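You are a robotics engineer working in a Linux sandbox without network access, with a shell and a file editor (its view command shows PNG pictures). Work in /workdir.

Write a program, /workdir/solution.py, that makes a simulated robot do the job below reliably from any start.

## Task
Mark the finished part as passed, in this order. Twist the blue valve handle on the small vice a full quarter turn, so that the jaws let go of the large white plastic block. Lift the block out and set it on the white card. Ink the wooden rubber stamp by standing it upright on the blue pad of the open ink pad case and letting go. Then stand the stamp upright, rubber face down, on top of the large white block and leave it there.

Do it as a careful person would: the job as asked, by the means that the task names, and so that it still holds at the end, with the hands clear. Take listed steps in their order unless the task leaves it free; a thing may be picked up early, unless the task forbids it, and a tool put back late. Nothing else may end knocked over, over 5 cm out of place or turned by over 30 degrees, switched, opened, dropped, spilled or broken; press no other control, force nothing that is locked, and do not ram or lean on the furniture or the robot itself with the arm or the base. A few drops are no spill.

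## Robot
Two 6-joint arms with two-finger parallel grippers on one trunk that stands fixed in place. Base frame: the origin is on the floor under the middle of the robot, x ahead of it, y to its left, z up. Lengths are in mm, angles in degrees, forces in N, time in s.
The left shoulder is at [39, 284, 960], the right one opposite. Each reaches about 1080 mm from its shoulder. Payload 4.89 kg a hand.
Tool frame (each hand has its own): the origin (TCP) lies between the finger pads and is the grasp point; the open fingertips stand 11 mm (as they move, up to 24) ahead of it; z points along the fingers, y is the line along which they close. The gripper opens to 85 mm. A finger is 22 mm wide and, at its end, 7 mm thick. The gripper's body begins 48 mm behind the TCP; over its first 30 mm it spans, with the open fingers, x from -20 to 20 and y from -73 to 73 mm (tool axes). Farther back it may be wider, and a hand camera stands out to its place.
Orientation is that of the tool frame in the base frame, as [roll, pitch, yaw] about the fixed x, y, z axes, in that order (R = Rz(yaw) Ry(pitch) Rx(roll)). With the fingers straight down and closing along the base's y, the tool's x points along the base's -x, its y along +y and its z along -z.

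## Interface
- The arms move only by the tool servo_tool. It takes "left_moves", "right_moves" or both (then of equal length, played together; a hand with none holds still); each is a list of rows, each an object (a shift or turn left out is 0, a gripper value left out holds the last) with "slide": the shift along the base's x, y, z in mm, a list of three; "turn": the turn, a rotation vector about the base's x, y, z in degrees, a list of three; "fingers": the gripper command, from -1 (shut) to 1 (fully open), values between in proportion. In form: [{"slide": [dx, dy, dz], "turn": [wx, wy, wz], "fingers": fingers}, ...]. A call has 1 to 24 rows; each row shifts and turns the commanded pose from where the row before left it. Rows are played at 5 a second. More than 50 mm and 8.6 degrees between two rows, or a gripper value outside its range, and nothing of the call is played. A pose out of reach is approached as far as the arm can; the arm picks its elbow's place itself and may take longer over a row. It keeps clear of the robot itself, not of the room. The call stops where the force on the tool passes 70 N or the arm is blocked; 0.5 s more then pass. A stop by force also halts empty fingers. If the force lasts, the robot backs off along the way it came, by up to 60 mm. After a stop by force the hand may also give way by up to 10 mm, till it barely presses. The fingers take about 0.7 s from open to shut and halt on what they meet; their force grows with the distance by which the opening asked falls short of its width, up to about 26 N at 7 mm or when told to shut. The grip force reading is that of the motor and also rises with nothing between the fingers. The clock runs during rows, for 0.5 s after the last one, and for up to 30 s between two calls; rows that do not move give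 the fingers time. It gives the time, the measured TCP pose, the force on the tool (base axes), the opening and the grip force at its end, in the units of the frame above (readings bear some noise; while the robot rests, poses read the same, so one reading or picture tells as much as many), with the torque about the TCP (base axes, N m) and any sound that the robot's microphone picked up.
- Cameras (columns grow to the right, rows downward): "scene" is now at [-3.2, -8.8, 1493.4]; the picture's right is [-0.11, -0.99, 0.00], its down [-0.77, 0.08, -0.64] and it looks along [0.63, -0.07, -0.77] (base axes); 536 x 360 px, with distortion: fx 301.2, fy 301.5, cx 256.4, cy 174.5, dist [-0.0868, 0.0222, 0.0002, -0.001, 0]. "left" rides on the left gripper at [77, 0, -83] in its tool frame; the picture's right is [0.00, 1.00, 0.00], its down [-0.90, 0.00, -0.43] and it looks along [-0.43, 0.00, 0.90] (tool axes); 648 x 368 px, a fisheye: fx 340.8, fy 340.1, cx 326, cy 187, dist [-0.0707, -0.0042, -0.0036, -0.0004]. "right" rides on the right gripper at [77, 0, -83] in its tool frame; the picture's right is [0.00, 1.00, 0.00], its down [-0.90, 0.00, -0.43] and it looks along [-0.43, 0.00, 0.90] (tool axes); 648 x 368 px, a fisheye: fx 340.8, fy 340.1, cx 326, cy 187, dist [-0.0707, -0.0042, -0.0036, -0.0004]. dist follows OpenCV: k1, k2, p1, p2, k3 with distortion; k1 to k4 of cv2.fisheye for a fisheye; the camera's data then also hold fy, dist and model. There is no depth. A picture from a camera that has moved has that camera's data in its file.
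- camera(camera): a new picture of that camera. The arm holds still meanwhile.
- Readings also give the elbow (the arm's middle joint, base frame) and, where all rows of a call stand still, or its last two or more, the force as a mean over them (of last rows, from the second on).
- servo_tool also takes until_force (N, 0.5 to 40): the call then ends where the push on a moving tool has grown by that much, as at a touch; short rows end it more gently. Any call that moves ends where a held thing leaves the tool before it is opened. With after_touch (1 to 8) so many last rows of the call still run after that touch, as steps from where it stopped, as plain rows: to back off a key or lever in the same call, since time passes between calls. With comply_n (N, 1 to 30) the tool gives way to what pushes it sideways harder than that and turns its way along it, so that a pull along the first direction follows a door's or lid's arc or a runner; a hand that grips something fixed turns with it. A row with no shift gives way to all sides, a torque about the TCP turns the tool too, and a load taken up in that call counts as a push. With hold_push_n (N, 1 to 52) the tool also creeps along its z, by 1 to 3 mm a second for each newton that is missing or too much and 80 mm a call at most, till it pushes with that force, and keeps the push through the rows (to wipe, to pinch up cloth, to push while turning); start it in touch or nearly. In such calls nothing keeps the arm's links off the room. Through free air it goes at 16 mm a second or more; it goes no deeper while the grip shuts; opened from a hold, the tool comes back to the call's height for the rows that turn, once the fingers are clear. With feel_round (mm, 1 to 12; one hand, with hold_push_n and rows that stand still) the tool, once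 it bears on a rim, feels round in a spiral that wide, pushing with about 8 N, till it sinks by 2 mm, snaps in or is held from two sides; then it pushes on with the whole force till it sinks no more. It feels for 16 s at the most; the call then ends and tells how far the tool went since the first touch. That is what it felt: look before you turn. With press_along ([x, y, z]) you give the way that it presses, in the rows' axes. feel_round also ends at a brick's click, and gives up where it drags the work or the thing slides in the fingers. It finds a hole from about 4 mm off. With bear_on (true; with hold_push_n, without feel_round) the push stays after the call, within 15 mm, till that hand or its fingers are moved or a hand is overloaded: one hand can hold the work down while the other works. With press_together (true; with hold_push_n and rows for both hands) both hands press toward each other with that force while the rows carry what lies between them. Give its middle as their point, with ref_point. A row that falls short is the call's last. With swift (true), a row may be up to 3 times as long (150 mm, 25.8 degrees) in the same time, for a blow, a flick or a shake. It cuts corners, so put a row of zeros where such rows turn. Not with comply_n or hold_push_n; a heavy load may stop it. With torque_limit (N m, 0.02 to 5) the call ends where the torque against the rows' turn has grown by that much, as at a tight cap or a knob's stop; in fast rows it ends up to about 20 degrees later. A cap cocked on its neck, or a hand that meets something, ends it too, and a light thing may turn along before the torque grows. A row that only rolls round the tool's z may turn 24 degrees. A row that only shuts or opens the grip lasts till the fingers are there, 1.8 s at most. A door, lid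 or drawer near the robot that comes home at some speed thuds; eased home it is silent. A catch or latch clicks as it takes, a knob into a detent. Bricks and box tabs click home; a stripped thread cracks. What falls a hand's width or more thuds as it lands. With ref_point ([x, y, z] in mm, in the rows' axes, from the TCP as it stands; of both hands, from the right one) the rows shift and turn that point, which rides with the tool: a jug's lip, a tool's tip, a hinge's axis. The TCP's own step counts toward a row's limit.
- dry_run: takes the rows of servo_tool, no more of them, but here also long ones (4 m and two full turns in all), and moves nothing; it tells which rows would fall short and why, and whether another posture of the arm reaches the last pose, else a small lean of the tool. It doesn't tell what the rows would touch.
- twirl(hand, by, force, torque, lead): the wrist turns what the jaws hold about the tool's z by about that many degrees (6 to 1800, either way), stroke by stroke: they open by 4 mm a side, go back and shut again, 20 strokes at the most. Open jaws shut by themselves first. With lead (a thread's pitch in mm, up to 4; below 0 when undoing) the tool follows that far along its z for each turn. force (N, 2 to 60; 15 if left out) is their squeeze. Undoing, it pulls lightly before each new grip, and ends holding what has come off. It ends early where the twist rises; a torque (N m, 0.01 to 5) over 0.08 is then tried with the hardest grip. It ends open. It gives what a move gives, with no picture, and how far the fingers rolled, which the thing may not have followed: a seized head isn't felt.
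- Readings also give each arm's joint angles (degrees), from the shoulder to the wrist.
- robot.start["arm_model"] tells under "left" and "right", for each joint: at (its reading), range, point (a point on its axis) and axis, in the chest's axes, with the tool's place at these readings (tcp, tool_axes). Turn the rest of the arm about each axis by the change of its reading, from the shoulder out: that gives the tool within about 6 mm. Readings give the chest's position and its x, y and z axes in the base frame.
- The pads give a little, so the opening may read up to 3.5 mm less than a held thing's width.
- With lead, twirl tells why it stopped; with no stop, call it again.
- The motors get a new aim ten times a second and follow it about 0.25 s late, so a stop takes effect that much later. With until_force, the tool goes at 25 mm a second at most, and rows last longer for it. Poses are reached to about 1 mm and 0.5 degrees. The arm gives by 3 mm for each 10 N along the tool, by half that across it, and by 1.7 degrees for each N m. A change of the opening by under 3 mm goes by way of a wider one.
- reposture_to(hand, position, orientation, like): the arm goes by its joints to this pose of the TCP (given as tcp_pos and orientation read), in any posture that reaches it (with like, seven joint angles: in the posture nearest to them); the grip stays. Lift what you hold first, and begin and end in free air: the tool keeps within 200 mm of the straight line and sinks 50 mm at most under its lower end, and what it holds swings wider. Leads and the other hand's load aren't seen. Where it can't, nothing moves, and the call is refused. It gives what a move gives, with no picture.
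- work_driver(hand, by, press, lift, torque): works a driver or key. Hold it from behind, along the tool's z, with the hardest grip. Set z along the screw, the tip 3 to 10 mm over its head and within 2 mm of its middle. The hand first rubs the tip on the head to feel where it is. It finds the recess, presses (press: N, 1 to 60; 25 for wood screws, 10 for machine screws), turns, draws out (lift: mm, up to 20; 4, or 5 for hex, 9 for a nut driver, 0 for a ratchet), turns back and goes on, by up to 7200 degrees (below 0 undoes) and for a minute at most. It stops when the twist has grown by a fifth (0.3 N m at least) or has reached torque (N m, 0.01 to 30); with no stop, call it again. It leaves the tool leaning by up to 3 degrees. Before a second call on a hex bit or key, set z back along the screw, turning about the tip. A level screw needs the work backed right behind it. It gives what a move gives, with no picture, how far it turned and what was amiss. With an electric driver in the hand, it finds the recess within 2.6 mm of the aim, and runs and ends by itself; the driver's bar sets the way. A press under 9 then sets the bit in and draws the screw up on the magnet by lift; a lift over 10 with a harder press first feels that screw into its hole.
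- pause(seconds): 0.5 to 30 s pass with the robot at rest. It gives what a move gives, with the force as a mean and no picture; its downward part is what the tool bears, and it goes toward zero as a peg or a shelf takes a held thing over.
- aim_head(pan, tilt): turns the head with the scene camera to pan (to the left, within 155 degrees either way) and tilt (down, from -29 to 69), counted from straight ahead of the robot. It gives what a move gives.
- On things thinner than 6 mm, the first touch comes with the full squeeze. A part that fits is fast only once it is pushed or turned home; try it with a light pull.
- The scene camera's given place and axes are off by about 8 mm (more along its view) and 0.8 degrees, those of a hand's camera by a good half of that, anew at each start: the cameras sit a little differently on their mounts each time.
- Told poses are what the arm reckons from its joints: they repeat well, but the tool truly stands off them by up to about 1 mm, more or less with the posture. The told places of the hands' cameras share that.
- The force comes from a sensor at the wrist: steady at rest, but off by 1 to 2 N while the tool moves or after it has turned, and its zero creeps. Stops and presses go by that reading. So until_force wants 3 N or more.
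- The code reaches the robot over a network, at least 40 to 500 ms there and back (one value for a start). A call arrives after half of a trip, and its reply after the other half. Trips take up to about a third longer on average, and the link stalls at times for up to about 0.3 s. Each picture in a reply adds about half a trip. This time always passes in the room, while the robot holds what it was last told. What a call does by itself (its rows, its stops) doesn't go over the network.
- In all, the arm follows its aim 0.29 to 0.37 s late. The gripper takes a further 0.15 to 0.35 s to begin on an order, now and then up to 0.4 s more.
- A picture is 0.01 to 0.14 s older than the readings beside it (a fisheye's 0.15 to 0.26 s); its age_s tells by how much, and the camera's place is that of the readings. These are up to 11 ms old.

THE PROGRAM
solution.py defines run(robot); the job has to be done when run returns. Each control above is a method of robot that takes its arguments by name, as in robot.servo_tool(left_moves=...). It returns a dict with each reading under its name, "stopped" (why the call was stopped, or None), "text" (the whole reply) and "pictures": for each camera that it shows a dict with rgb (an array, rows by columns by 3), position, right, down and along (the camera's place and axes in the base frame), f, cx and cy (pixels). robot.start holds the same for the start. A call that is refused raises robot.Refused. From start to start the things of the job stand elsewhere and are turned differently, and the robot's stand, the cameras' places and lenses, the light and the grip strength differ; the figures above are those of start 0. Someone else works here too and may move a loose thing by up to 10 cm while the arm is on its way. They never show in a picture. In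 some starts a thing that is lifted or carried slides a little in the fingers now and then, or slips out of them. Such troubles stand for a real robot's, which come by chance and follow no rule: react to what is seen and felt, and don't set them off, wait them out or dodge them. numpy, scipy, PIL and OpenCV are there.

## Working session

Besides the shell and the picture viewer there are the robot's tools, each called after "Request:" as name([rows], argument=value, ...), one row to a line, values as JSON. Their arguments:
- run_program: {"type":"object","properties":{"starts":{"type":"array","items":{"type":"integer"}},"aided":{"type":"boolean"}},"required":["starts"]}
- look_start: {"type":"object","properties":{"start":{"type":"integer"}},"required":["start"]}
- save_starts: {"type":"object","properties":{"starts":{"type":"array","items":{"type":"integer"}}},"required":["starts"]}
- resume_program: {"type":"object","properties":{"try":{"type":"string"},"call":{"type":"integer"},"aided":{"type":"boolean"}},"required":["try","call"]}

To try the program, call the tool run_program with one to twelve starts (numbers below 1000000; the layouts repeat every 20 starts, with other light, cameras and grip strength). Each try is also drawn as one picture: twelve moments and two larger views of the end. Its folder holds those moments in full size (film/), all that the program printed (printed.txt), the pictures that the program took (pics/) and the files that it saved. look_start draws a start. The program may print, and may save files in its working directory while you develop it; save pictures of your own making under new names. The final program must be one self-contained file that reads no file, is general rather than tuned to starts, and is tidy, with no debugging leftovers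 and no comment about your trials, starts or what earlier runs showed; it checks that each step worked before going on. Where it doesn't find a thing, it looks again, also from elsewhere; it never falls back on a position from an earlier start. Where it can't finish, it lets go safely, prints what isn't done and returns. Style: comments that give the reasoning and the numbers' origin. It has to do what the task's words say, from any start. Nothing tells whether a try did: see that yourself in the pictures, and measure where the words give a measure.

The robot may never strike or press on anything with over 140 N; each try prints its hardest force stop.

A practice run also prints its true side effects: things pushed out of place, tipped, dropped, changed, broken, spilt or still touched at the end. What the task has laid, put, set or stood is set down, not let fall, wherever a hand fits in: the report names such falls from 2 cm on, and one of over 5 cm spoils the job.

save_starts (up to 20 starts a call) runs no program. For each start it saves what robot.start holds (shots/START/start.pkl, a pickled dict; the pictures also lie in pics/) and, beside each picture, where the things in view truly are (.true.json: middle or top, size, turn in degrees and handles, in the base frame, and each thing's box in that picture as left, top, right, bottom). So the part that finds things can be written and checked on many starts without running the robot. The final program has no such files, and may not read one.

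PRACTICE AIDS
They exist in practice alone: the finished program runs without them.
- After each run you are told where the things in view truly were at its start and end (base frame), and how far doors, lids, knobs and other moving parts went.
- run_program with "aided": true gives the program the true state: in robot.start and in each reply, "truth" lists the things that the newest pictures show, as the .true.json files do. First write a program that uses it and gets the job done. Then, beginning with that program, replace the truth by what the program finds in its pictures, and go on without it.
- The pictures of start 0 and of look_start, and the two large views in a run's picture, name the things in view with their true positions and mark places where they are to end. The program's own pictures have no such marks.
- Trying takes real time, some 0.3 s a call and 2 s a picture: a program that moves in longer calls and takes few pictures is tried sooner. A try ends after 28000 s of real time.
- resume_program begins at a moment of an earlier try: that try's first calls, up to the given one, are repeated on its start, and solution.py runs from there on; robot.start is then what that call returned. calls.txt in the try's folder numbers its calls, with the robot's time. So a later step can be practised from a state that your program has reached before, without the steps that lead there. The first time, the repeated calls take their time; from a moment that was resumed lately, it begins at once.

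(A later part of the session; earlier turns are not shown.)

View /workdir/dev/m.png

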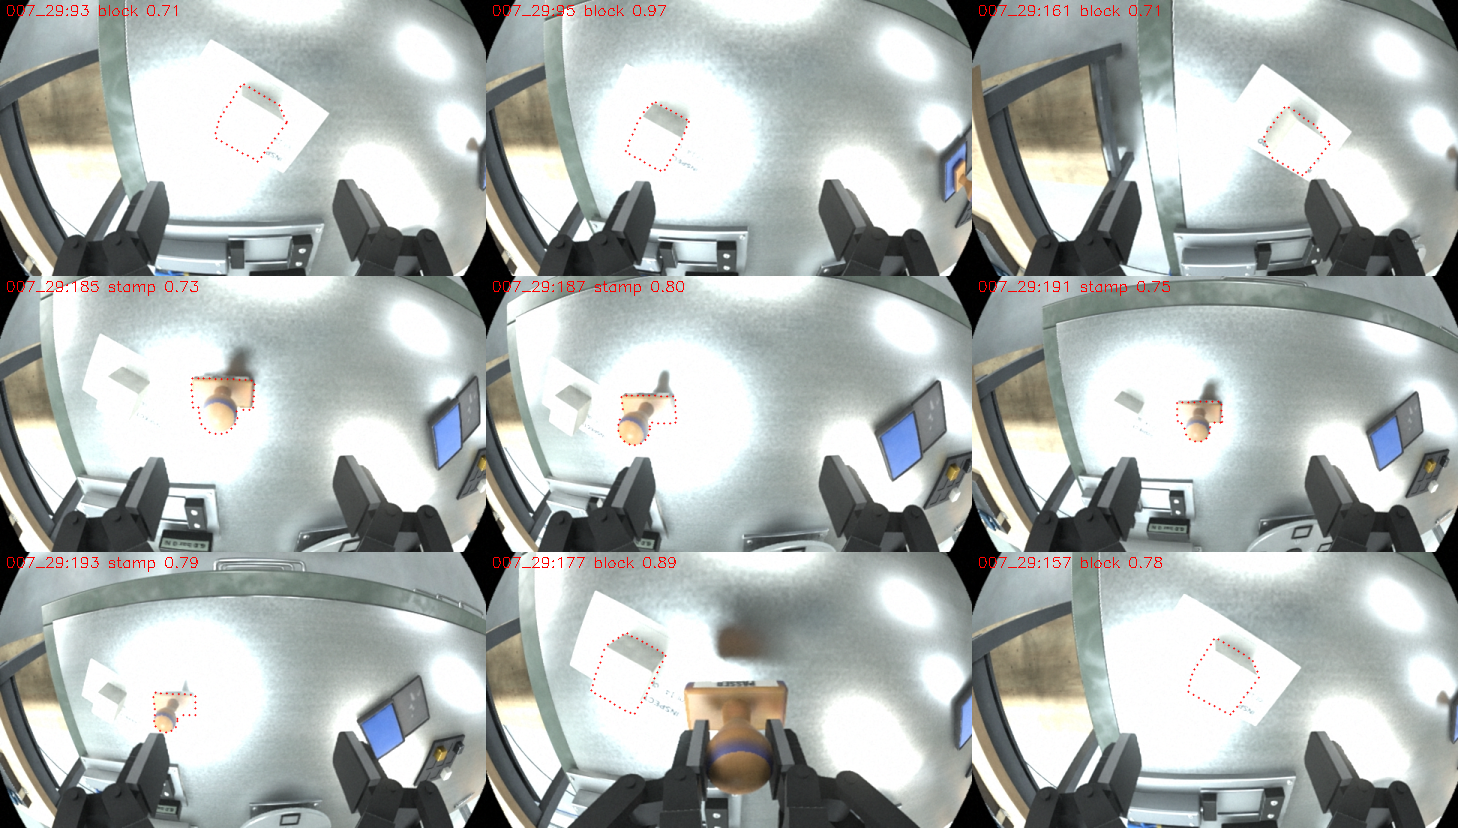

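```bash
cd /workdir && sed -n 330,680p main.py
```

```text
                                      for motion in motions], -1))
                offsets.append(offset)
                weights.append(weight)
                visible.extend(seen)
        if sum(visible) < 6:
            return pose, 0.0, 0.0
        J, offset, weight = np.vstack(rows) * slack, np.concatenate(offsets), np.concatenate(weights)
        step = np.zeros(6)
        for scale in np.geomspace(reach, reach / 4, 6):
            w = weight / (1 + ((offset - J @ step) / scale) ** 2) ** 2
            step = np.linalg.solve((J.T * w) @ J + np.eye(6), (J.T * w) @ offset - strayed)
        strayed += step
        pose = pose.moved(*(step * slack).reshape(2, 3))
    on_edge = (abs(offset - J @ step) < 1.5) & (weight > 0)
    return pose, on_edge.sum() / sum(visible), np.mean(visible)


def settle(track, views, expected, standing, fallen):
    """Decide how a loose thing stands; track(views, guesses, slack) fits it. If it is not where it was
    left, it may have come to rest at any height and slant, which takes two views to tell."""
    if expected:
        sight = track(views[-1:], [expected], LEVEL)
        level = track(views[-1:], standing, LEVEL)
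        if sight.score > max(SURE, level.score - 0.08) and sight.pose.distance(expected) < SAME:
            return sight
    level = track(views, standing, LEVEL)
    if level.pose is None or level.score > 0.88:
        return level
    pose, score = track(views, [level.pose] * (len(views) - 1) + fallen(), TUMBLED)
    # With more freedom it must fit clearly better. The newest view has the last word on the place.
    return track(views[-1:], [pose if score > level.score + 0.07 else level.pose], LEVEL)


def find_mount(pictures, tool):
    """Where a hand camera truly sits. It can be over 10 mm off its told place, but its own open fingers
    are always in view and of known shape, which fixes it to about 1 mm where the hand works."""
    # The fingers are dark in every picture; whatever lies behind them is bright in at least one.
    view = View(dict(pictures[-1], rgb=np.max([picture["rgb"] for picture in pictures], axis=0)))
    dark = FINGER_EDGES.image(view)
    points, tangents = (a[::2] for a in outline(FINGER_FACES, tool, view))
    outward = find_edges(view, FINGER_EDGES, points, tangents, 1)[1]
    shifts = grid(range(-12, 13), range(-12, 13), range(-24, 25, 2)) @ view.told.R.T
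    pixels = view.project((shifts[:, None] + points).reshape(-1, 3)).reshape(len(shifts), -1, 2)
    contrast = np.clip(sample(dark, pixels - 3 * outward) - sample(dark, pixels + 3 * outward), -15, 15)
    guess = view.told.moved(shifts[contrast.mean(1).argmax()])
    faces = [(view.told.inv() * tool)(face) for face in FINGER_FACES]
    pose, support, _ = refine(faces, guess, [view], FINGER_EDGES, (4, 4, 8, 0.1, 0.1, 0.3), (4, 3, 3))
    return Sight(pose.inv() * view.told, support)


# --------------------------------------------------------------------------------------------------
# Finding the coloured things: a patch of the right colour and size, then the shape's outline on it
# --------------------------------------------------------------------------------------------------

def patches(view, mask, z, least, most):
    """The mask's patches that would have an area between least and most (mm^2) at the height z."""
    count, labels, stats, middles = cv2.connectedComponentsWithStats(mask & view.free)
    for i in range(1, count):
        place, beside, below = view.on_level(middles[i] + [[0, 0], [1, 0], [0, 1]], z)
        size = stats[i, cv2.CC_STAT_AREA]
        area = size * np.linalg.norm(np.cross(beside - place, below - place))
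        if size >= 15 and least < area < most and in_workspace(place):
            yield (labels == i).astype(np.uint8)


def middle_of(mask):
    moments = cv2.moments(mask, True)
    return np.array([moments["m10"], moments["m01"]]) / max(moments["m00"], 1)


def overlap(view, shape, pose, patch):
    cover = view.cover(shape, pose) & view.free
    return cv2.countNonZero(cover & patch) / max(cv2.countNonZero(cover | patch), 1)


def guesses_on(view, shape, patch, stances, count):
    """Of the stances (axes, height), each centred on the patch, those that cover it best."""
    guesses, middle = [], middle_of(patch)
    for R, z in stances:
        bulk = R @ np.vstack(shape).mean(0)
        goal = view.on_level(middle, z + bulk[2])[0]
        guess = Pose(goal - bulk, R)
        cover = view.cover(shape, guess) & view.free
        if cover.any():
            guesses.append(guess.moved(goal - view.on_level(middle_of(cover), z + bulk[2])[0]))
    return sorted(guesses, key=lambda guess: -overlap(view, shape, guess, patch))[:count]


def fit_patch(views, shape, edges, patch, guesses, slack):
    """The best fit to a patch of the last view, rated by its edges and by the area that it shares."""
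    reaches = [max(2, int(np.sqrt(cv2.countNonZero(patch)) * share)) for share in (0.12, 0.08, 0.05, 0.04)]
    sights = []
    for guess in guesses:
        pose, support, visible = refine(shape, guess, views, edges, slack, reaches)
        sights.append(Sight(pose, (support + overlap(views[-1], shape, pose, patch)) / 2 * min(1, visible + 0.4)))
    return best(sights)


def find_valve(views, _expected):
    view = views[-1]
    # The blue air hoses are under 6.5 mm thick, the blade is thicker.
    mask = cv2.morphologyEx(view.blue * view.free, cv2.MORPH_OPEN, disc(6.5 * view.pixels_per_mm(VALVE_FOOT)))
    stances = [(turn("z", yaw), VALVE_FOOT) for yaw in range(0, 180, 20)]
    return best(fit_patch([view], VALVE, BLUE_EDGES, patch, guesses_on(view, VALVE, patch, stances, 3), LEVEL)
                for patch in patches(view, mask, VALVE_FOOT + 15, 300, 2500))


def find_pad(views, _expected):
    view = views[-1]
    mask = cv2.morphologyEx(view.blue * view.free, cv2.MORPH_OPEN, disc(3))
    stances = [(turn("z", yaw), PAD_TOP) for yaw in range(0, 180, 12)]
    return best(fit_patch([view], PAD, BLUE_EDGES, patch, guesses_on(view, PAD, patch, stances, 3), LEVEL)
                for patch in patches(view, mask, PAD_TOP, 2000, 9000))


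def stamp_patches(view, z=BENCH + 30):
    """Patches of wood. Once inked, the knob wears a blue ring some 5 mm wide, which is bridged here."""
    mask = cv2.morphologyEx(view.wood * view.free, cv2.MORPH_OPEN, disc(3))
    mask = cv2.morphologyEx(mask, cv2.MORPH_CLOSE, disc(10 * view.pixels_per_mm(z)))
    return patches(view, mask, z, 700, 9000)


def find_stamp(views, expected):
    """The stamp, standing on the bench, pad or block, or fallen over."""
    standing = [(turn("z", yaw), z) for yaw in range(0, 180, 20) for z in (BENCH, PAD_TOP, BENCH + BLOCK)]
    # It lies on its knob and a long or a short side of its base, either end perhaps up on the pad's case.
    rests = [("x", 89, 15), ("x", 75, 15), ("x", 89, 29), ("x", 104, 30), ("y", 108, 35)]
    fallen = [(turn("z", yaw) @ turn(axis, tilt), BENCH + z) for yaw in range(0, 360, 20) for axis, tilt, z in rests]

    def find_on(patch):
        return settle(lambda some, guesses, slack: fit_patch(some, STAMP, WOOD_EDGES, patch, guesses, slack),
                      views, expected, guesses_on(views[-1], STAMP, patch, standing, 6),
                      lambda: guesses_on(views[-1], STAMP, patch, fallen, 8))

    return best(map(find_on, stamp_patches(views[-1])))


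def track_stamp(view, guesses, slack):
    """The stamp close to one of the guesses."""
    return best(fit_patch([view], STAMP, WOOD_EDGES, patch, guesses, slack)
                for patch in stamp_patches(view, guesses[0].p[2]) if overlap(view, STAMP, guesses[0], patch))


# --------------------------------------------------------------------------------------------------
# Finding the white things. Glare makes the steel as white as they are, so they are sought by their
# straight edges, and the card by its print, in a plan of the bench drawn from the picture.
# --------------------------------------------------------------------------------------------------

def search_plan(view, z, grain, period, rate, count):
    """The level poses at the height z that rate best. The plan (grain mm a pixel) is turned in steps;
    rate(plan, known) maps how well the thing would fit square to it."""
    around = view.on_level(view.K[:2, 2], z)[0]
    n = int(1.3 * (view.eye.p[2] - z) / grain)      # farther out the picture is too coarse
    points = grid(range(-n, n + 1), range(-n, n + 1), (0,)) * grain + around
    pixels = view.project(points).reshape(2 * n + 1, -1, 2).transpose(1, 0, 2)
    plan = cv2.GaussianBlur(sample(view.grey, pixels), (0, 0), 0.7)
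    known = cv2.erode(view.shows(pixels).astype(np.float32), disc(5))
    found = []
    for yaw in range(0, period, 5):
        turning = cv2.getRotationMatrix2D((n, n), yaw, 1)
        score = rate(*(cv2.warpAffine(image, turning, image.shape) for image in (plan, known)))
        rows, columns = np.nonzero((score == cv2.dilate(score, np.ones((9, 9)))) & (score > score.max() - 0.15))
        for i in np.argsort(-score[rows, columns])[:2 * count]:
            place = flat(around, yaw)([(columns[i] - n) * grain, (rows[i] - n) * grain, 0])
            found.append(Sight(flat(place, yaw), score[rows[i], columns[i]]))
    poses = []
    for pose, _ in sorted(found, key=lambda sight: -sight.score):
        if len(poses) < count and in_workspace(pose.p) and all(pose.distance(p) > 4 * grain for p in poses):
            poses.append(pose)
    return poses


def mean_over(image, width, height, dx=0, dy=0):
    """For each pixel, the image's mean over a box whose middle lies (dx, dy) from it."""
    return np.roll(cv2.blur(image, (int(width) | 1, int(height) | 1)), (-round(dy), -round(dx)), (0, 1))


def rate_rectangle(plan, known, a, b):
    """How well a plain, bright rectangle with half sides of a and b px fits at each pixel. What is
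    hidden counts as middling."""
    def two_sides(plan, known, a, b):
        slope = abs(cv2.blur(np.gradient(plan, axis=1), (1, 9)))
        # An edge stands out from the slope beside it; the soft rim of a glare does not.
        sharp = np.maximum(slope - np.minimum(np.roll(slope, 3, 1), np.roll(slope, -3, 1)), 0)
        sharp *= slope >= cv2.dilate(slope, np.ones((1, 3)))
        edge = cv2.dilate(sharp / (sharp + 1.5), np.ones((1, 3))) * known + 0.3 * (1 - known)
        return mean_over(edge, 1, 2 * b, a) + mean_over(edge, 1, 2 * b, -a) - mean_over(edge, 2 * a - 8, 2 * b - 8)

    bright = np.clip((plan - 100) / 80, 0, 1) * known + 0.4 * (1 - known)
    return ((two_sides(plan, known, a, b) + two_sides(plan.T, known.T, b, a).T) / 4
            + 0.4 * mean_over(bright, 2 * a - 4, 2 * b - 4))


def rate_print(plan, known, grain):
    """How well the card's print fits at each pixel, from 0 to 1: a heading of 77 x 6 mm at (-15.5, 27)
    from the card's middle, with blank paper above it, behind it and all over the card's other half."""
    paper = cv2.morphologyEx(plan, cv2.MORPH_CLOSE, np.ones((int(12 / grain) | 1, 1)))
    ink = np.clip(((paper - plan) / (paper + 1) - 0.03) / 0.06, 0, 1) * np.clip((paper - 100) / 40, 0, 1) * known
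    heading, above, behind, half = (mean_over(ink, *area) / np.maximum(mean_over(known, *area), 0.3) for area in np.array(
        [(77, 4, -15.5, 27), (110, 1, 0, 35), (26, 4, 44, 27), (110, 30, 0, -14)]) / grain)
    return np.clip(heading - above / 2 - behind / 2 - half, 0, 1)


def whiteness(view, pose, x, y, z, printed=2):
    """1 where a face (half sides x and y, at z) looks like white paper or plastic: even, but for the
    printed percentage, and half as bright again as the steel that fills most of the picture."""
    pixels = view.project(pose(grid(np.linspace(-x, x, 21), np.linspace(-y, y, 21), (z,))))
    pixels = pixels[view.shows(pixels)]
    if len(pixels) < 100:
        return 0.0
    low, middle, high = np.percentile(sample(view.grey - abs(view.warm) / 2, pixels), [printed, 50, 90])
    bright = middle / np.clip(np.median(view.grey[view.free > 0]), 1, 155)
    return np.clip((bright - 1.15) / 0.3, 0, 1) * np.clip(1.7 - 2.5 * (high - low) / (abs(middle) + 1), 0, 1)


def find_card(views, expected):
    def rate(plan, known):
        return rate_rectangle(plan, known, *np.round(CARD_HALF / 2)) + 0.6 * rate_print(plan, known, 2)

    view, sights = views[-1], []
    for guess in search_plan(view, BENCH, 2, 360, rate, 4) + [expected] * bool(expected):
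        pose, support, visible = refine(CARD, guess, [view], WHITE_EDGES, (3, 3, 0, 0, 0, 3), (5, 4, 4))
        pixels = view.project(pose(grid(range(-64, 65), range(-44, 45), (0,)))).reshape(129, 89, 2).transpose(1, 0, 2)
        printed = rate_print(sample(view.grey, pixels), np.float32(view.shows(pixels)), 1)[43:46, 64].max()
        score = support * min(1, visible + 0.45) * (0.7 + 0.3 * min(1, printed / 0.5))
        sights.append(Sight(pose, score * whiteness(view, pose, *(CARD_HALF - 5), 0, 25)))
    return best(sights)


def shading(view, pose):
    """1 where one of the block's sides is a tenth darker than its top, as under light from above; else
    less. This tells the block from a flat, bright square."""
    levels = [sample(view.grey, view.project(pose((face + face.mean(0)) / 2))).mean()
              for face in block_faces(pose, view)]
    return np.clip(0.65 + 3.5 * (1 - min(levels) / (levels[-1] + 1)), 0, 1)


def track_block(views, guesses, slack):
    """The block close to one of the guesses."""
    sights = []
    for guess in guesses:
        reaches = (5, 4, 4) if slack == LEVEL else (12, 9, 6, 4, 4)
        pose, support, visible = refine(block_faces, guess, views, WHITE_EDGES, slack, reaches)
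        looks = whiteness(views[-1], pose, 17, 17, BLOCK / 2) * shading(views[-1], pose)
        sights.append(Sight(pose, support * min(1, visible + 0.45) * looks))
    return best(sights)


def find_block(views, expected):
    """The block, by its top face: on the bench, in the vice or, after a fall, askew on something."""
    def rate(plan, known):
        return rate_rectangle(plan, known, 13, 13)

    def guesses(view, floors):
        return [top.moved(-BLOCK / 2 * UP) for z in floors for top in search_plan(view, z + BLOCK, 1.5, 90, rate, 6)]

    standing = guesses(views[-1], (BENCH, VICE_BED)) + [expected] * bool(expected)
    return settle(track_block, views, expected, standing,
                  lambda: standing + [guess for view in views for guess in guesses(view, (BENCH + 8, VICE_BED + 12))])


# --------------------------------------------------------------------------------------------------
# The arms
# --------------------------------------------------------------------------------------------------

OPEN = 85.0
CARRY = BENCH + 45       # a load's underside clears the jaws and the block here, yet has not far to fall
LOOK = BENCH + 130       # the TCP at a close look: the fingertips clear the stamp on its pad


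def above(pose):
    """The tool pose from which the fingers come down on a thing, and to which they go back."""
    return pose.at_height(max(pose.p[2] + 50, BENCH + 105))


class Trouble(Exception):
    """A step did not work out. It is taken up again, or the earlier step redo is."""

    def __init__(self, text, redo=None):
        super().__init__(text)
        self.redo = redo


class Slip(Trouble):
    """The load left the fingers."""


class Thing:
    """One of the job's things, and where it was last seen or held."""

    def __init__(self, name, shape, find):
        self.name, self.shape, self.find = name, shape, find
        self.pose = None
        self.lost = True         # not seen yet, or fallen since; the pose is then a mere hint

    def heights(self, pose):
        return pose(np.vstack(self.shape))[:, 2]


class Arm:
    def __init__(self, robot, side):
        self.robot, self.side, self.reply = robot, side, robot.start
        self.outward = 1 if side == "left" else -1
        self.rest = hand_down([430, 520 * self.outward, 1150])       # out of the other arm's way
        self.finger_pictures = [robot.start["pictures"][side]]
        self.mount = Sight(Pose(), 0.0)
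        self.opening = OPEN      # as last asked for
        self.load = None         # the Thing in the fingers
        self.hold = None         # its pose in the tool frame
        self.trail = []          # the poses that it was carried through

    @property
    def pose(self):
        return Pose(self.reply[f"{self.side}_tcp_pos"], turn("xyz", self.reply[f"{self.side}_orientation"]))

    @property
    def gap(self):
        return self.reply[f"{self.side}_finger_gap"]

    def wrist(self, p, z):
        """For the TCP at p and the fingers along z: how far upper arm and forearm are stretched, and the
        tool's axes with the last joint at zero. The lengths are those of the robot's arm_model."""
        wrist = p - 242 * z - [60, 420 * self.outward, 960]
        heading = np.arctan2(wrist[1], wrist[0]) + self.outward * np.arcsin(133 / max(np.hypot(*wrist[:2]), 133))
        across = np.array([-np.sin(heading), np.cos(heading), 0])
        link = unit(np.cross(z, across))
        return np.linalg.norm(wrist - 100 * link + 133 * self.outward * across), np.c_[-link, np.cross(link, z), z]

    def posture(self, pose):
        """The arm's stretch and the last joint's angle at a tool pose."""
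        stretch, neutral = self.wrist(pose.p, pose.R[:, 2])
        return stretch, Pose(R=neutral.T @ pose.R).yaw

    def effort(self, *poses):
        """How awkward the worst of the poses is; infinite close to the limits of 817 mm and 175 degrees."""
        return max(stretch / 300 + abs(roll) / 120 if 200 < stretch < 812 and abs(roll) < 168 else np.inf
                   for stretch, roll in map(self.posture, poses))

    def play(self, rows, **limits):
        """One servo call. Tells whether it was stopped, and raises Trouble if the load has gone."""
        self.reply = self.robot.servo_tool(**{f"{self.side}_moves": rows}, **limits)
        stopped = self.reply["stopped"] or ""
        if self.load:
            self.load.pose = self.pose * self.hold
            if "left the tool" in stopped or self.gap < self.held_gap - 4:
                slip = Slip(f"the {self.load.name} slipped")
                self.reply = self.robot.pause(seconds=1)      # time for the fingers to shut, if they are empty
                if self.gap < 4:
                    self.load = None
                raise slip
        return bool(stopped)
```

```bash
cd /workdir && sed -n 680,1070p main.py
```

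```text
        return bool(stopped)

    def way(self, goal, shares):
        """Poses at these shares of the way to a goal. The last joint turns evenly, so that it never
        crosses its stop, and a load's underside rises or sinks evenly however the load is turned."""
        start, poses = self.pose, []
        rolls = self.posture(start)[1], self.posture(goal)[1]
        for share in shares:
            p = start.p + share * (goal.p - start.p)
            z = unit(start.R[:, 2] + share * (goal.R[:, 2] - start.R[:, 2]))
            pose = Pose(p, self.wrist(p, z)[1] @ turn("z", np.interp(share, (0, 1), rolls)))
            if self.load:
                pose = self.lifted(pose, np.interp(share, (0, 1), (self.underside(start), self.underside(goal))))
            poses.append(pose)
        return poses

    def underside(self, pose):
        return self.load.heights(pose * self.hold).min()

    def lifted(self, pose, z):
        """The tool pose above or below this one that has the load's underside at the height z."""
        return pose.moved((z - self.underside(pose)) * UP)

    def move(self, goal):
        """Go to a pose through free air, easing in and out, and come to rest there."""
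        def steps(poses):
            return [(b.p - a.p, spin_between(a.R, b.R)) for a, b in zip(poses, poses[1:])]

        if self.pose.distance(goal) < 2 and np.linalg.norm(spin_between(self.pose.R, goal.R)) < 1:
            return
        # A row may take 50 mm and 8.6 degrees; loads go slower. Eased rows peak at 1.5 times their mean.
        rate = max(max(np.linalg.norm(shift) / (30 if self.load else 46), np.linalg.norm(vector) / 7.8)
                   for shift, vector in steps(self.way(goal, np.linspace(0, 1, 21))))
        count = 1.5 * 20 * rate + 1
        legs = int(np.ceil(count / 22))
        t = np.linspace(0, 1, int(np.ceil(count / legs)) + 1)
        for poses in [self.way(goal, (leg + t * t * (3 - 2 * t)) / legs) for leg in range(legs)]:
            rows = [{"slide": shift.tolist(), "turn": vector.tolist()} for shift, vector in steps(poses)]
            if self.play(rows + [{}, {}]):       # the arm lags by two rows
                raise Trouble(f"the {self.side} arm was stopped on its way")
        if self.pose.distance(goal) > 8:
            raise Trouble(f"the {self.side} arm fell short of its goal")

    def feel(self, rise, force, pace):
        """Go straight up or down, by pace mm a row, until the tool meets the force. Tells whether it did."""
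        count = min(24, int(abs(rise) / pace) + 1)
        return self.play([{"slide": [0, 0, rise / count]}] * count, until_force=force)

    def set_fingers(self, opening):
        if opening != self.opening:
            self.opening = opening
            self.play([{"fingers": 2 * opening / OPEN - 1}, {}, {}])

    def look(self):
        picture = self.robot.camera(camera=self.side)["pictures"][self.side]
        if self.mount.score < 0.9 and self.gap > OPEN - 1:
            self.finger_pictures.append(picture)
            self.mount = best([self.mount, find_mount(self.finger_pictures[-3:], self.pose)])
        view = View(picture, self.mount.pose)
        view.hide(finger_parts(self.gap), self.pose)
        return view

    def grasp(self, thing, pose, width):
        """Come down from above, with 12 mm to spare on either side, and shut the fingers on a thing."""
        self.set_fingers(width + 24)
        if self.feel(pose.p[2] - self.pose.p[2], 6, 4):
            if self.pose.distance(pose) > 5:
                raise Trouble(f"something is in the way of the fingers at the {thing.name}")
            self.feel(1.5, 20, 2)                   # deep enough; lift the tips off what they met
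        self.set_fingers(0)
        if abs(self.gap - width) > 4.5:             # the pads give by up to 3.5 mm
            raise Trouble(f"the fingers did not get hold of the {thing.name}")

    def pick(self, thing, pose, width):
        thing.lost = True
        self.grasp(thing, pose, width)
        self.load, self.hold, self.held_gap, self.trail = thing, self.pose.inv() * thing.pose, self.gap, []
        if self.feel(10, 12, 5):                    # it weighs about 1 N
            self.load = None
            raise Trouble(f"the {thing.name} is stuck")
        self.carry(self.lifted(self.pose, max(CARRY, self.underside(self.pose))))

    def carry(self, pose):
        self.trail.append(pose)
        self.move(pose)

    def withdraw(self):
        """Let go, lift the fingers clear, and only then open them all the way."""
        self.load = None
        if self.opening == 0 and self.gap > 3:
            self.set_fingers(min(OPEN, self.gap + 24))
        if self.pose.p[2] < LOOK - 10:
            self.move(above(self.pose))
        self.set_fingers(OPEN)

    def put_back(self):
        """Take the load, if any, back the way it came and lower it until it stands."""
        with suppress(Trouble):
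            while self.load and self.trail:
                self.move(self.trail.pop())
            while self.load and self.underside(self.pose) > BENCH - 5 and not self.feel(-30, 4, 2):
                pass


# --------------------------------------------------------------------------------------------------
# The job
# --------------------------------------------------------------------------------------------------

# Where else to look from: far enough aside to get a thing out of a glare, which can be 200 mm wide, but
# never nearer to the control box behind the vice; then from high up over all of the bench in reach.
SIDESTEPS = [(0, 0, 0), (-10, 110, 0), (-10, -110, 0), (-70, 0, 0), (-60, 70, 70), (-60, -70, 70)]
OVERVIEWS = [hand_down([x, y, BENCH + 240]) for x in (540, 730) for y in (-300, -120, 70, 260, 440)]


def quarter_turns(pose, step=90):
    return [pose * flat([0, 0, 0], yaw) for yaw in range(0, 360, step)]


def block_grasps(block):
    """The fingers take the upper half of two sides, above the vice's jaws. A lean adds to the reach."""
    return [pose * hand_down([0, 0, 26], 0, lean) for pose in quarter_turns(block) for lean in (0, 25)]


def stamp_grasps(stamp):
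    """The fingers close on the knob along the base's length, the way in which the stamp tips least."""
    knob = stamp(KNOB)
    if stamp.tilt < 35:
        return [stamp * hand_down(KNOB, yaw, lean) for yaw in (90, -90) for lean in (0, 30)]
    # A fallen stamp is taken at a slant from beyond its knob, so that the hand slants the other way when
    # the stamp is upright. The knob goes near the fingertips, which then just clear what it lies on.
    heading = np.degrees(np.arctan2(stamp.R[1, 2], stamp.R[0, 2]))
    return [hand_down(knob + 2.5 * UP, heading + skew, lean - stamp.tilt) * Pose([0, 0, -11])
            for skew in (0, 13, -13) for lean in (45, 55)]


def margin(inner, outer):
    """How far the foot of one thing stays inside the outline of the flat thing under it."""
    corners = (outer.pose.inv() * inner.pose)(inner.shape[0])
    return (outer.shape[0].max(0) - abs(corners))[:, :2].min()


class Job:
    def __init__(self, robot):
        self.robot = robot
        self.arms = [Arm(robot, "left"), Arm(robot, "right")]
        self.arm = None          # the arm at work; the other one rests
        self.valve = Thing("valve handle", VALVE, find_valve)
        self.card = Thing("card", CARD, find_card)
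        self.pad = Thing("ink pad", PAD, find_pad)
        self.block = Thing("block", cube(), find_block)
        self.stamp = Thing("stamp", [RUBBER, *STAMP], find_stamp)
        self.shut_yaw = None     # of the valve's blade before it is turned
        self.tried_grasps = []

    # Getting about and looking

    def travel(self, arm, goal):
        """Take an empty hand to a pose: first up, then across, then down."""
        if arm is not self.arm:
            other = next(other for other in self.arms if other is not arm)
            self.arm = other
            self.travel(other, other.rest)
            self.arm = arm
        height = np.clip(max(arm.pose.p[2], goal.p[2]), LOOK, LOOK + 40)
        far = np.linalg.norm((goal.p - arm.pose.p)[:2]) > 20
        for pose in (arm.pose, goal):
            if far and pose.p[2] < height - 12 and arm.effort(pose.at_height(height)) < np.inf:
                arm.move(pose.at_height(height))
        arm.move(goal)

    def look_for(self, thing, views):
        """Add a view from where the hand is, less what stands in front of the thing, and find it."""
        views.append(self.arm.look())
        for other in (self.stamp, self.block):
            if other is thing:
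                break
            if other is self.arm.load or not other.lost:
                views[-1].hide(other.shape, other.pose)
        return thing.find(views[-2:], None if thing.lost else thing.pose)

    def close_looks(self, pose):
        height = max(LOOK, self.stamp.heights(self.stamp.pose).max() + 35 if self.stamp.pose else 0)
        return [hand_down([*pose.p[:2], height]).moved(step) for step in SIDESTEPS]

    def locate(self, thing, arm):
        """Find a thing with an empty hand, by the given arm wherever that reaches. It counts as found when
        a close look agrees with where it was left or with a look from elsewhere; if unclear, with two."""
        def backing(pose):
            return sum(sight.score for sight in sights if sight.pose.distance(pose) < SAME)

        sights = [] if thing.lost else [Sight(thing.pose, SURE)]
        overviews = sorted(OVERVIEWS, key=(thing.pose or Pose([600, 200 * arm.outward, BENCH])).distance)
        visited, views = [], []
        for _ in range(30):
            # Well-backed leads are looked at from all sides, then the hint; a weak lead gets one look.
            leads = sorted((sight.pose for sight in sights), key=backing, reverse=True)
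            strong = [lead for lead in leads if backing(lead) >= SURE] + [thing.pose] * bool(thing.pose)
            stops = [stop for lead in strong for stop in self.close_looks(lead)]
            stops += [self.close_looks(lead)[0] for lead in leads[:3]] + overviews
            choices = [(chosen, stop) for stop in stops if all(stop.distance(old) > 45 for old in visited)
                       for chosen in (arm, *self.arms) if chosen.effort(stop) < np.inf]
            if not choices:
                break
            arm, stop = choices[0]
            self.travel(arm, stop)
            visited.append(stop)
            pose, score = self.look_for(thing, views)
            close = score > LIKELY and np.linalg.norm((pose.p - stop.p)[:2]) < 130 and stop not in OVERVIEWS
            if not close:
                views.pop()      # of no use as the first of a pair
            if score > LIKELY:
                sights.append(Sight(pose, score))
                if close and backing(pose) > 2 * SURE:
                    thing.pose, thing.lost = pose, False
                    return pose
        raise Trouble(f"the {thing.name} is nowhere to be seen")

    # Taking a thing and standing it on another

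    def pick(self, thing, grasps, width, goals):
        """Take a thing by the arm and the grasp that can most easily bring it to one of the goals."""
        def cost(option):
            arm, grasp = option
            tools = [goal * thing.pose.inv() * grasp for goal in goals]
            slant = sum(1 + pose.R[2, 2] + abs(pose.R[2, 1]) for pose in (grasp, tools[0]))
            tried = sum(grasp.distance(old) < 15 and abs(grasp.R[:, 1] @ old.R[:, 1]) > 0.99
                        for old in self.tried_grasps)
            return (arm.effort(grasp, above(grasp)) + min(arm.effort(tool, above(tool)) for tool in tools)
                    + 10 * slant + 4 * tried + 1.5 * (arm is not self.arm))

        arm = self.arm
        for _ in self.arms:      # the last look is to be that of the hand that grips
            self.locate(thing, arm)
            arm, grasp = min(((arm, grasp) for arm in self.arms for grasp in grasps(thing.pose)), key=cost)
            if cost((arm, grasp)) == np.inf:
                return False
            if arm is self.arm:
                break
        self.travel(arm, above(grasp))
        self.tried_grasps.append(grasp)
        arm.pick(thing, grasp, width)
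        self.tried_grasps.clear()
        return True

    def approach(self, target):
        """Carry the load up to a target and see, past the load, whether that still lies where it did.
        If it is not to be seen from there, the touch and the look after setting down will tell."""
        arm, views, claims = self.arm, [], [target.pose]
        R = arm.hold.R.T                                                  # the load upright,
        R = turn("z", np.degrees(np.arctan2(R[0, 1], R[1, 1]))) @ R       # the camera towards the robot
        if R[2, 2] > -0.8:
            return               # so slanted a hand has its camera looking along the bench
        side = np.sign(arm.pose.p[1] - target.pose.p[1] + 1e-3)
        for back, aside in ((20, 95), (0, 150), (40, 60)):
            stop = arm.lifted(Pose(claims[-1].p + [back, side * aside, 0], R), CARRY)
            if arm.effort(stop) == np.inf:
                continue
            arm.carry(stop)
            pose, score = self.look_for(target, views)
            if score > LIKELY and pose.distance(target.pose) < 130:      # nothing is moved by more than 10 cm
                if score > SURE and any(pose.distance(claim) < SAME for claim in claims):
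                    target.pose = pose
                    return
                claims.append(pose)

    def set_down(self, goals):
        """Stand the load at the handiest of the goals, and let go if it touches down where it should."""
        arm = self.arm
        name, floor = arm.load.name, goals[0].p[2] - (BLOCK / 2 if arm.load is self.block else 0)

        def hover(goal):
            return arm.lifted(goal * arm.hold.inv(), max(CARRY, floor + 18))

        goal = min(goals, key=lambda goal: arm.effort(hover(goal), above(goal * arm.hold.inv())))
        if arm.effort(hover(goal)) == np.inf:
            raise Trouble(f"the place for the {name} is now out of this grasp's reach")
        if floor + 18 > CARRY:
            arm.carry(arm.lifted(arm.pose, floor + 18))
        arm.carry(hover(goal))
        if arm.load is self.stamp:      # it may have slid or swung on its round knob
            pose, score = track_stamp(arm.look(), [self.stamp.pose], (3, 3, 5, 8, 8, 10))
            if score > SURE and (pose.tilt > 8 or pose.distance(self.stamp.pose) > 6):
                arm.hold = arm.pose.inv() * pose
        tool = goal * arm.hold.inv()
        arm.move(tool.moved(15 * UP))
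        # At 2 mm a row the arm's lag adds no more than 10 N to the touch.
        if not arm.feel(-26, 4, 2) or arm.pose.p[2] - tool.p[2] > 10:
            raise Trouble(f"the {name} did not touch down at the height that it should")
        thing = arm.load
        arm.withdraw()
        thing.pose, thing.lost = goal, False

    # The steps

    def open_vice(self):
        """turn the valve handle a quarter turn"""
        valve = self.locate(self.valve, self.arms[1])
        arm = self.arm
        if self.shut_yaw is None:
            self.shut_yaw = valve.yaw
        # The handle opens anticlockwise. The hand turns so that its camera stays away from the control
        # box, and its tips stay 3 mm above the hub.
        grasp = hand_down(valve.p + 36 * UP, wrap(valve.yaw + 45, 180) - 45)
        self.travel(arm, above(grasp))
        arm.grasp(self.valve, grasp, BLADE_WIDTH)
        # The handle turns with 0.05 N m. Its stop is sought slowly, and up to 12 degrees past where it is due.
        to_go = 45 - wrap(valve.yaw - self.shut_yaw - 45, 180)
        fast = max(0, int(to_go - 12) // 7)
        if not fast or not arm.play([{"turn": [0, 0, 7]}] * fast, torque_limit=0.6):
            arm.play([{"turn": [0, 0, 3]}] * max(1, round((to_go + 12 - 7 * fast) / 3)), torque_limit=0.4)
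        arm.withdraw()
        turned = 45 + wrap(self.locate(self.valve, arm).yaw - self.shut_yaw - 45, 180)
        if turned < 84:
            raise Trouble(f"the valve handle turned by {turned:.0f} degrees only")
        if not self.block.pose:      # the vice is built with its jaws here, seen from the valve
            self.block.pose = flat([*(self.valve.pose.p[:2] + [-50, 85]), VICE_BED + BLOCK / 2])
            self.block.lost = False

    def move_block(self):
        """set the block on the card"""
        def goals():
            return quarter_turns(self.card.pose.moved(BLOCK / 2 * UP))

        self.locate(self.card, self.arm)
        if not self.pick(self.block, block_grasps, BLOCK, goals()):
            raise Trouble("no hand can bring the block to the card")
        arm = self.arm
        if self.block.pose.distance(self.valve.pose) < 140:      # out to the front, past valve and cylinder
            arm.carry(arm.pose.moved([-70, 0, 0]))
        self.approach(self.card)
        self.set_down(goals())
        self.check_block()

    def check_block(self):
        block = self.locate(self.block, self.arm)
        self.locate(self.card, self.arm)
        if block.tilt > 8 or margin(self.block, self.card) < 2:
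            raise Trouble("the block does not stand on the card", self.move_block)

    def stand_stamp(self, target, goals):
        if not self.pick(self.stamp, stamp_grasps, KNOB_WIDTH, goals()):
            raise Trouble(f"no hand can bring the stamp to the {target.name}")
        self.approach(target)
        self.set_down(goals())
        stamp = self.locate(self.stamp, self.arm)
        if stamp.tilt > 8 or stamp.distance(goals()[0]) > 8:
            raise Trouble(f"the stamp does not stand upright on the {target.name}")

    def ink_stamp(self):
        """ink the stamp"""
        self.locate(self.pad, self.arms[0])
        self.stand_stamp(self.pad, lambda: quarter_turns(self.pad.pose, 180))
        self.locate(self.pad, self.arm)
        if margin(self.stamp, self.pad) < 0:
            raise Trouble("the stamp is not wholly on the ink pad")

    def stamp_block(self):
        """stand the stamp on the block"""
        self.check_block()
        if self.stamp.lost:
            self.locate(self.stamp, self.arm)
        if self.stamp.pose.tilt > 35:      # the wide pad is the place to stand it up again
            raise Trouble("the stamp has fallen over", self.ink_stamp)
        self.stand_stamp(self.block, lambda: quarter_turns(flat([*self.block.pose.p[:2], BENCH + BLOCK], self.block.pose.yaw)))


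def run(robot):
    job = Job(robot)
    steps = [job.open_vice, job.move_block, job.ink_stamp, job.stamp_block]
    done, patience = 0, 24
    while done < len(steps) and patience > 0:
        try:
            steps[done]()
            done += 1
        except (Trouble, robot.Refused) as trouble:
            print(f"Trouble: {trouble}.")
            patience -= 1 if isinstance(trouble, Slip) else 2      # a slip comes by chance, the rest may stay
            done = steps.index(getattr(trouble, "redo", None) or steps[done])
            with suppress(Trouble, robot.Refused):
                job.arm.put_back()
                job.arm.withdraw()
    with suppress(Trouble, robot.Refused):
        job.travel(job.arm, job.arm.rest)
    print("Not done: " + "; ".join(step.__doc__ for step in steps[done:]) if steps[done:] else "Done.")
```

```bash
cd /workdir && cat dev/hook.py dev/build.sh dev/sum.py dev/ev.py dev/data.py dev/pic.py dev/dips.py dev/reach.py
```

```text
# ---- development only: logging wrapper ----
import pickle as _pk, traceback as _tb
_run = run
_LOG = []; _SHOTS = []; _STATE = {}
def _log(*a): _LOG.append(' '.join(str(x) for x in a))
def _fmt(P): return 'None' if P is None else '%s y%.0f t%.0f' % (np.round(P.p,1).tolist(), P.yaw, P.tilt)
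_NAMES={'valve handle':'vice valve','block':'large plastic block','stamp':'rubber stamp','card':'inspection card','ink pad':'ink pad'}
def _true(name):
    for t in (_SHOTS[-1]['truth'] or []):
        if t['name']==_NAMES[name] and (name!='ink pad' or 'top' in t): return t
def _cmp(name,P):
    t=_true(name)
    if not t or P is None: return ''
    c=np.array(t.get('top',t.get('centre'))); e=P([0,0,{'valve handle':15,'stamp':39}.get(name,0)])-c
    return 'ERR %s yaw %.0f truetilt %s'%(np.round(e,1).tolist(),wrap(P.yaw-t.get('yaw',-t.get('now',0)),90 if name=='block' else 180),t.get('tilt'))
class _Spy:
    def __init__(s,r): s.r=r; s.start=r.start; s.Refused=r.Refused
    def servo_tool(s,**k):
        h='left' if 'left_moves' in k else 'right'; l=s.r.servo_tool(**k); _STATE['n']=_STATE.get('n',0)+1
        _log('  ',_STATE['n'],h[0],len(k[h+'_moves']),{a:b for a,b in k.items() if 'moves' not in a} or '',l['time_s'],l[h+'_tcp_pos'],l[h+'_orientation'],'F',l[h+'_wrist_force'],'Mz',l[h+'_moment'][2],'gap',l[h+'_finger_gap'],l[h+'_finger_force'],'q7',l[h+'_joint angles'][-1],(l['stopped'] or '')[:90]); return l
    def pause(s,**k): _STATE['n']+=1; return s.r.pause(**k)
    def camera(s,camera):
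        r=s.r.camera(camera=camera); _STATE['n']=_STATE.get('n',0)+1; _SHOTS.append(dict(cam=camera,pic=r['pictures'][camera],truth=r.get('truth'),n=_STATE['n'],tag='inhand')); return r
_look=Arm.look
def _look2(s):
    v=_look(s); J=_STATE['job']
    _SHOTS[-1].update(mount=(s.mount.pose.p,s.mount.pose.R),read={k:x for k,x in s.reply.items() if k not in('pictures','truth')},load=s.load and s.load.name,
        things={t.name:(t.pose.p,t.pose.R) for t in (J.valve,J.card,J.pad,J.block,J.stamp) if t.pose}); return v
Arm.look=_look2
_lf=Job.look_for
def _lf2(s,thing,views):
    r=_lf(s,thing,views); _SHOTS[-1].update(tag=thing.name,nviews=len(views))
    _log('LOOK',_STATE['n'],thing.name,'%.2f'%r.score,_fmt(r.pose),_cmp(thing.name,r.pose)); return r
Job.look_for=_lf2
_ts=track_stamp
def track_stamp(view,*a):
    r=_ts(view,*a); _log('INHAND',_STATE['n'],'%.2f'%r.score,_fmt(r.pose),_cmp('stamp',r.pose),'| prior',_cmp('stamp',_STATE['job'].stamp.pose)); return r
_init=Job.__init__
def _init2(s,r): _init(s,r); _STATE['job']=s
Job.__init__=_init2
_ti=Trouble.__init__
def _ti2(s,*a,**k): _ti(s,*a,**k); _log('TROUBLE',_STATE.get('n'),a[0])
Trouble.__init__=_ti2
def run(robot):
    try: _run(_Spy(robot))
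    except Exception: _log('EXC',_tb.format_exc()); raise
    finally:
        open('log.txt','w').write('\n'.join(_LOG)+'\n'); _pk.dump(_SHOTS,open('shots.pkl','wb'))
#!/bin/sh
cd /workdir; cat main.py "$@" > solution.py; python -c "import solution"
import sys,re,glob,numpy as np
for pat in sys.argv[1:]:
  for d in sorted(glob.glob(f'runs/{pat}*')):
    out=[]
    for l in open(d+'/log.txt'):
        if l.startswith(('LOOK','INHAND')):
            m=re.match(r'(LOOK|INHAND) (\d+) ([a-z ]*)(-?[\d.]+) ',l); e=re.search(r'ERR (\[.*?\]) yaw (\S+) truetilt (\S+)',l); t=re.search(r' t(\d+) ',l)
            nm={'valve handle ':'V','ink pad ':'P','card ':'C','block ':'B','stamp ':'S','':'H'}[m[3]]; x=f'{nm}{int(float(m[4])*100)}'
            if e and t:
                n=np.linalg.norm(eval(e[1])); tt=0 if e[3]=='None' else int(e[3])
                if n>3 or abs(float(e[2]))>4 or abs(int(t[1])-tt)>3 or tt>3: x+=f'(#{m[2]} {n:.0f}mm {e[2]}d t{t[1]}/{tt})'
            elif t and int(t[1])>5: x+=f'(#{m[2]} t{t[1]})'
            out.append(x)
        elif not l.startswith('   '): out.append('<<'+l.strip()+'>>')
    print(d[5:],' '.join(out))
from data import *
import sys,time
what=sys.argv[1]; pat=sys.argv[2]
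f,sh={'card':(find_card,CARD),'block':(find_block,cube())}[what]
rng=np.random.default_rng(0); t0=time.time(); N=0
T=[];FA=[];W=[]
for d in sorted(glob.glob('runs/'+pat+'*')):
    o=[]
    for s in load(d):
        t=s['truth'] and truth(s,what)
        if s['tag']!=what or not t or t['tilt']>3: continue
        v=mk(s); P=flat(t['centre'],t['yaw'])
        if np.linalg.norm((tool(s).p-P.p)[:2])>(200 if tool(s).p[2]>1060 else 110): continue
        E=exp(s,what); r=f([v],E); N+=3
        bad=lambda r: r.pose is not None and r.pose.distance(P)>5
        x='%d'%(100*r.score)+('!%d@%d'%(r.pose.distance(P),s['n']) if bad(r) else '@%d'%s['n'] if r.score<.68 else ''); T.append(0 if bad(r) else r.score)
        a=rng.uniform(0,6.3) if rng.random()<.5 else np.radians(t['yaw']+90*rng.integers(4)); Q=P.moved(rng.uniform(15,70)*np.array([np.cos(a),np.sin(a),0]))
        r=f([v],Q); x+=',%d'%(100*r.score)+('!%d%s@%d'%(r.pose.distance(P),'OLD' if r.pose.distance(Q)<8 else '',s['n']) if bad(r) else ''); W.append(0 if bad(r) else r.score)
        v.hide(sh,P); r=f([v],None); x+='/%d'%(100*r.score)+('@%d'%s['n'] if r.score>.6 else ''); FA.append(r.score)
        o.append(x)
    print(d[5:].replace('start',''),' '.join(o),flush=True)
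print('true>.68',np.mean(np.array(T)>.68),'moved>.68',np.mean(np.array(W)>.68),'FA>.5',np.mean(np.array(FA)>.5),'FA>.68',np.mean(np.array(FA)>.68),'s',(time.time()-t0)/N)
import pickle,glob,sys,numpy as np,cv2
sys.path.insert(0,'/workdir')
from main import *
Rot=Rotation
def tool(s):
    h=s['cam']; return Pose(s['read'][h+'_tcp_pos'],Rot.from_euler('xyz',s['read'][h+'_orientation'],degrees=True).as_matrix())
def truth(s,n):
    for t in s['truth']:
        if n in t['name'] and (n!='pad' or 'top' in t) and (n!='block' or 'large' in t['name']): return t
def runs(pat='runs/00[34]_*'):
    for d in sorted(glob.glob(pat)): yield d.split('start')[-1],pickle.load(open(d+'/shots.pkl','rb'))
def crop(rgb,view,pts,k=3,size=None,col=(0,0,255)):
    uv=view.project(pts); c=(uv.min(0)+uv.max(0))/2; w,h=size or (140,140)
    M=np.array([[k,0,-k*(c[0]-w/2)],[0,k,-k*(c[1]-h/2)]])
    im=cv2.warpAffine(np.ascontiguousarray(rgb[...,::-1]),M,(int(w*k),int(h*k)),flags=cv2.INTER_CUBIC)
    for u in uv@M[:,:2].T+M[:,2]: cv2.circle(im,(int(round(u[0])),int(round(u[1]))),1,col,-1)
    return im
def sheet(ims,cols,f='dev/m.png'):
    ims=list(ims)
    while len(ims)%cols: ims.append(np.zeros_like(ims[0]))
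    cv2.imwrite(f,np.vstack([np.hstack(ims[i:i+cols]) for i in range(0,len(ims),cols)]))
np.set_printoptions(precision=2,suppress=True,linewidth=160)
def views(pat='runs/00[34]_*'):
    for name,S in runs(pat):
        M={}
        for h in ('left','right'):
            SS=[s for s in S if s['cam']==h and s['read'][h+'_finger_gap']>84.9][:2]
            if SS: M[h]=find_mount([s['pic'] for s in SS],tool(SS[-1]))[0]
        M['scene']=Pose([0,0,0])
        for s in S:
            s['v']=View(s['pic'],M[s['cam']]); s['run']=name
            if s['cam']!='scene': s['v'].hide(finger_parts(s['read'][s['cam']+'_finger_gap']),tool(s))
        yield name,S
SHAPES={'block':cube(),'stamp':STAMP}
def load(d):
    """shots of a hooked run, with their views as the program had them"""
    S=pickle.load(open(d+'/shots.pkl','rb'))
    for s in S: s['run']=d.split('/')[-1].replace('start','')
    return S
def mk(s):
    v=View(s['pic'],Pose(*s['mount'])); v.hide(finger_parts(s['read'][s['cam']+'_finger_gap']),tool(s))
    for o in ('stamp','block'):
        if o==s['tag'] or s['tag']=='inhand': break
        if o in s['things']: v.hide(SHAPES[o],Pose(*s['things'][o]))
    return v
def exp(s,n): return Pose(*s['things'][n]) if n in s['things'] else None
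from data import *
import sys
# usage: pic.py run_start:n ...   draws the picture with the present finder's result
F={'valve handle':(find_valve,VALVE),'card':(find_card,CARD),'ink pad':(find_pad,PAD),'block':(find_block,cube()),'stamp':(find_stamp,STAMP)}
ims=[];C={}
for a in sys.argv[1:]:
    r,ns=a.split(':'); S=load('runs/'+r.replace('_','_start'))
    for n in ns.split(','):
        i=[i for i,s in enumerate(S) if s['n']==int(n)][0]; s=S[i]
        V=[mk(x) for x in S[i+1-min(2,s.get('nviews',1)):i+1]]; v=V[-1]
        im=np.ascontiguousarray(s['pic']['rgb'][...,::-1]).copy()
        if s['tag']=='inhand': res,sh=track_stamp(v,[exp(s,'stamp')],(3,3,5,8,8,10)),STAMP
        else: f,sh=F[s['tag']]; res=f(V,exp(s,s['tag']))
        if res.pose:
            for u in v.project(outline(sh,res.pose,v)[0])[::2]: cv2.circle(im,(int(round(u[0])),int(round(u[1]))),1,(0,0,255),-1)
        im=cv2.resize(im,(486,276),interpolation=cv2.INTER_AREA); cv2.putText(im,f"{r}:{n} {s['tag']} {res.score:.2f}",(5,15),0,.5,(0,0,255)); ims.append(im)
sheet(ims,min(3,len(ims)))
import sys,re,glob
for d in sorted(glob.glob(f'runs/{sys.argv[1]}*')):
    held=False;o=[]
    for l in open(d+'/log.txt'):
        m=re.search(r'^ +(\d+) .* gap (\S+) (\S+) ',l)
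        if not m: continue
        g,f=float(m[2]),float(m[3])
        if f>10 and g>20: 
            if not held: o.append('|%.0f'%f); g0=g
            held=True
            if abs(g-g0)>.5: o.append(f'#{m[1]}:g{g}')
        elif held and g<45: o.append(f'#{m[1]}:g{g},f{f}'); held=g>5
        else: held=False
    print(d[5:],*o)
import pickle,types,json,glob
from data import *
st=pickle.load(open('shots/0/start.pkl','rb')); r=types.SimpleNamespace(start=st); arms=[Arm(r,h) for h in('left','right')]
rng=np.random.default_rng(0); res=[]
for i in range(20):
    T={}
    for f in glob.glob(f'/workdir/shots/{i}/**/*.true.json',recursive=True):
        d=json.load(open(f))
        for t in (d if isinstance(d,list) else d.get('things',d)): T[t['name']+('_top' if 'top' in t else '')]=t
    g=lambda n:np.array(T[n].get('centre',T[n].get('top')))
    goals=quarter_turns(flat(g('ink pad_top'),T['ink pad_top']['yaw']),180); bad=0
    for k in range(40):
        a=g('rubber stamp') if k%2 else g('inspection card'); p=a+(g('ink pad_top')-a)*rng.random()+rng.normal(0,25,3)
        R=turn('z',rng.uniform(0,360))@turn('x',89); P=Pose([*p[:2],845],R)
        ok=any(arm.effort(G,above(G))+min(arm.effort(t,above(t)) for t in [go*P.inv()*G for go in goals])<np.inf for arm in arms for G in stamp_grasps(P))
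        bad+=not ok
    res.append(bad)
print(res,sum(res)/800)
```

```bash
cd /workdir && dev/build.sh dev/hook.py && echo ok
```

```text
ok
```

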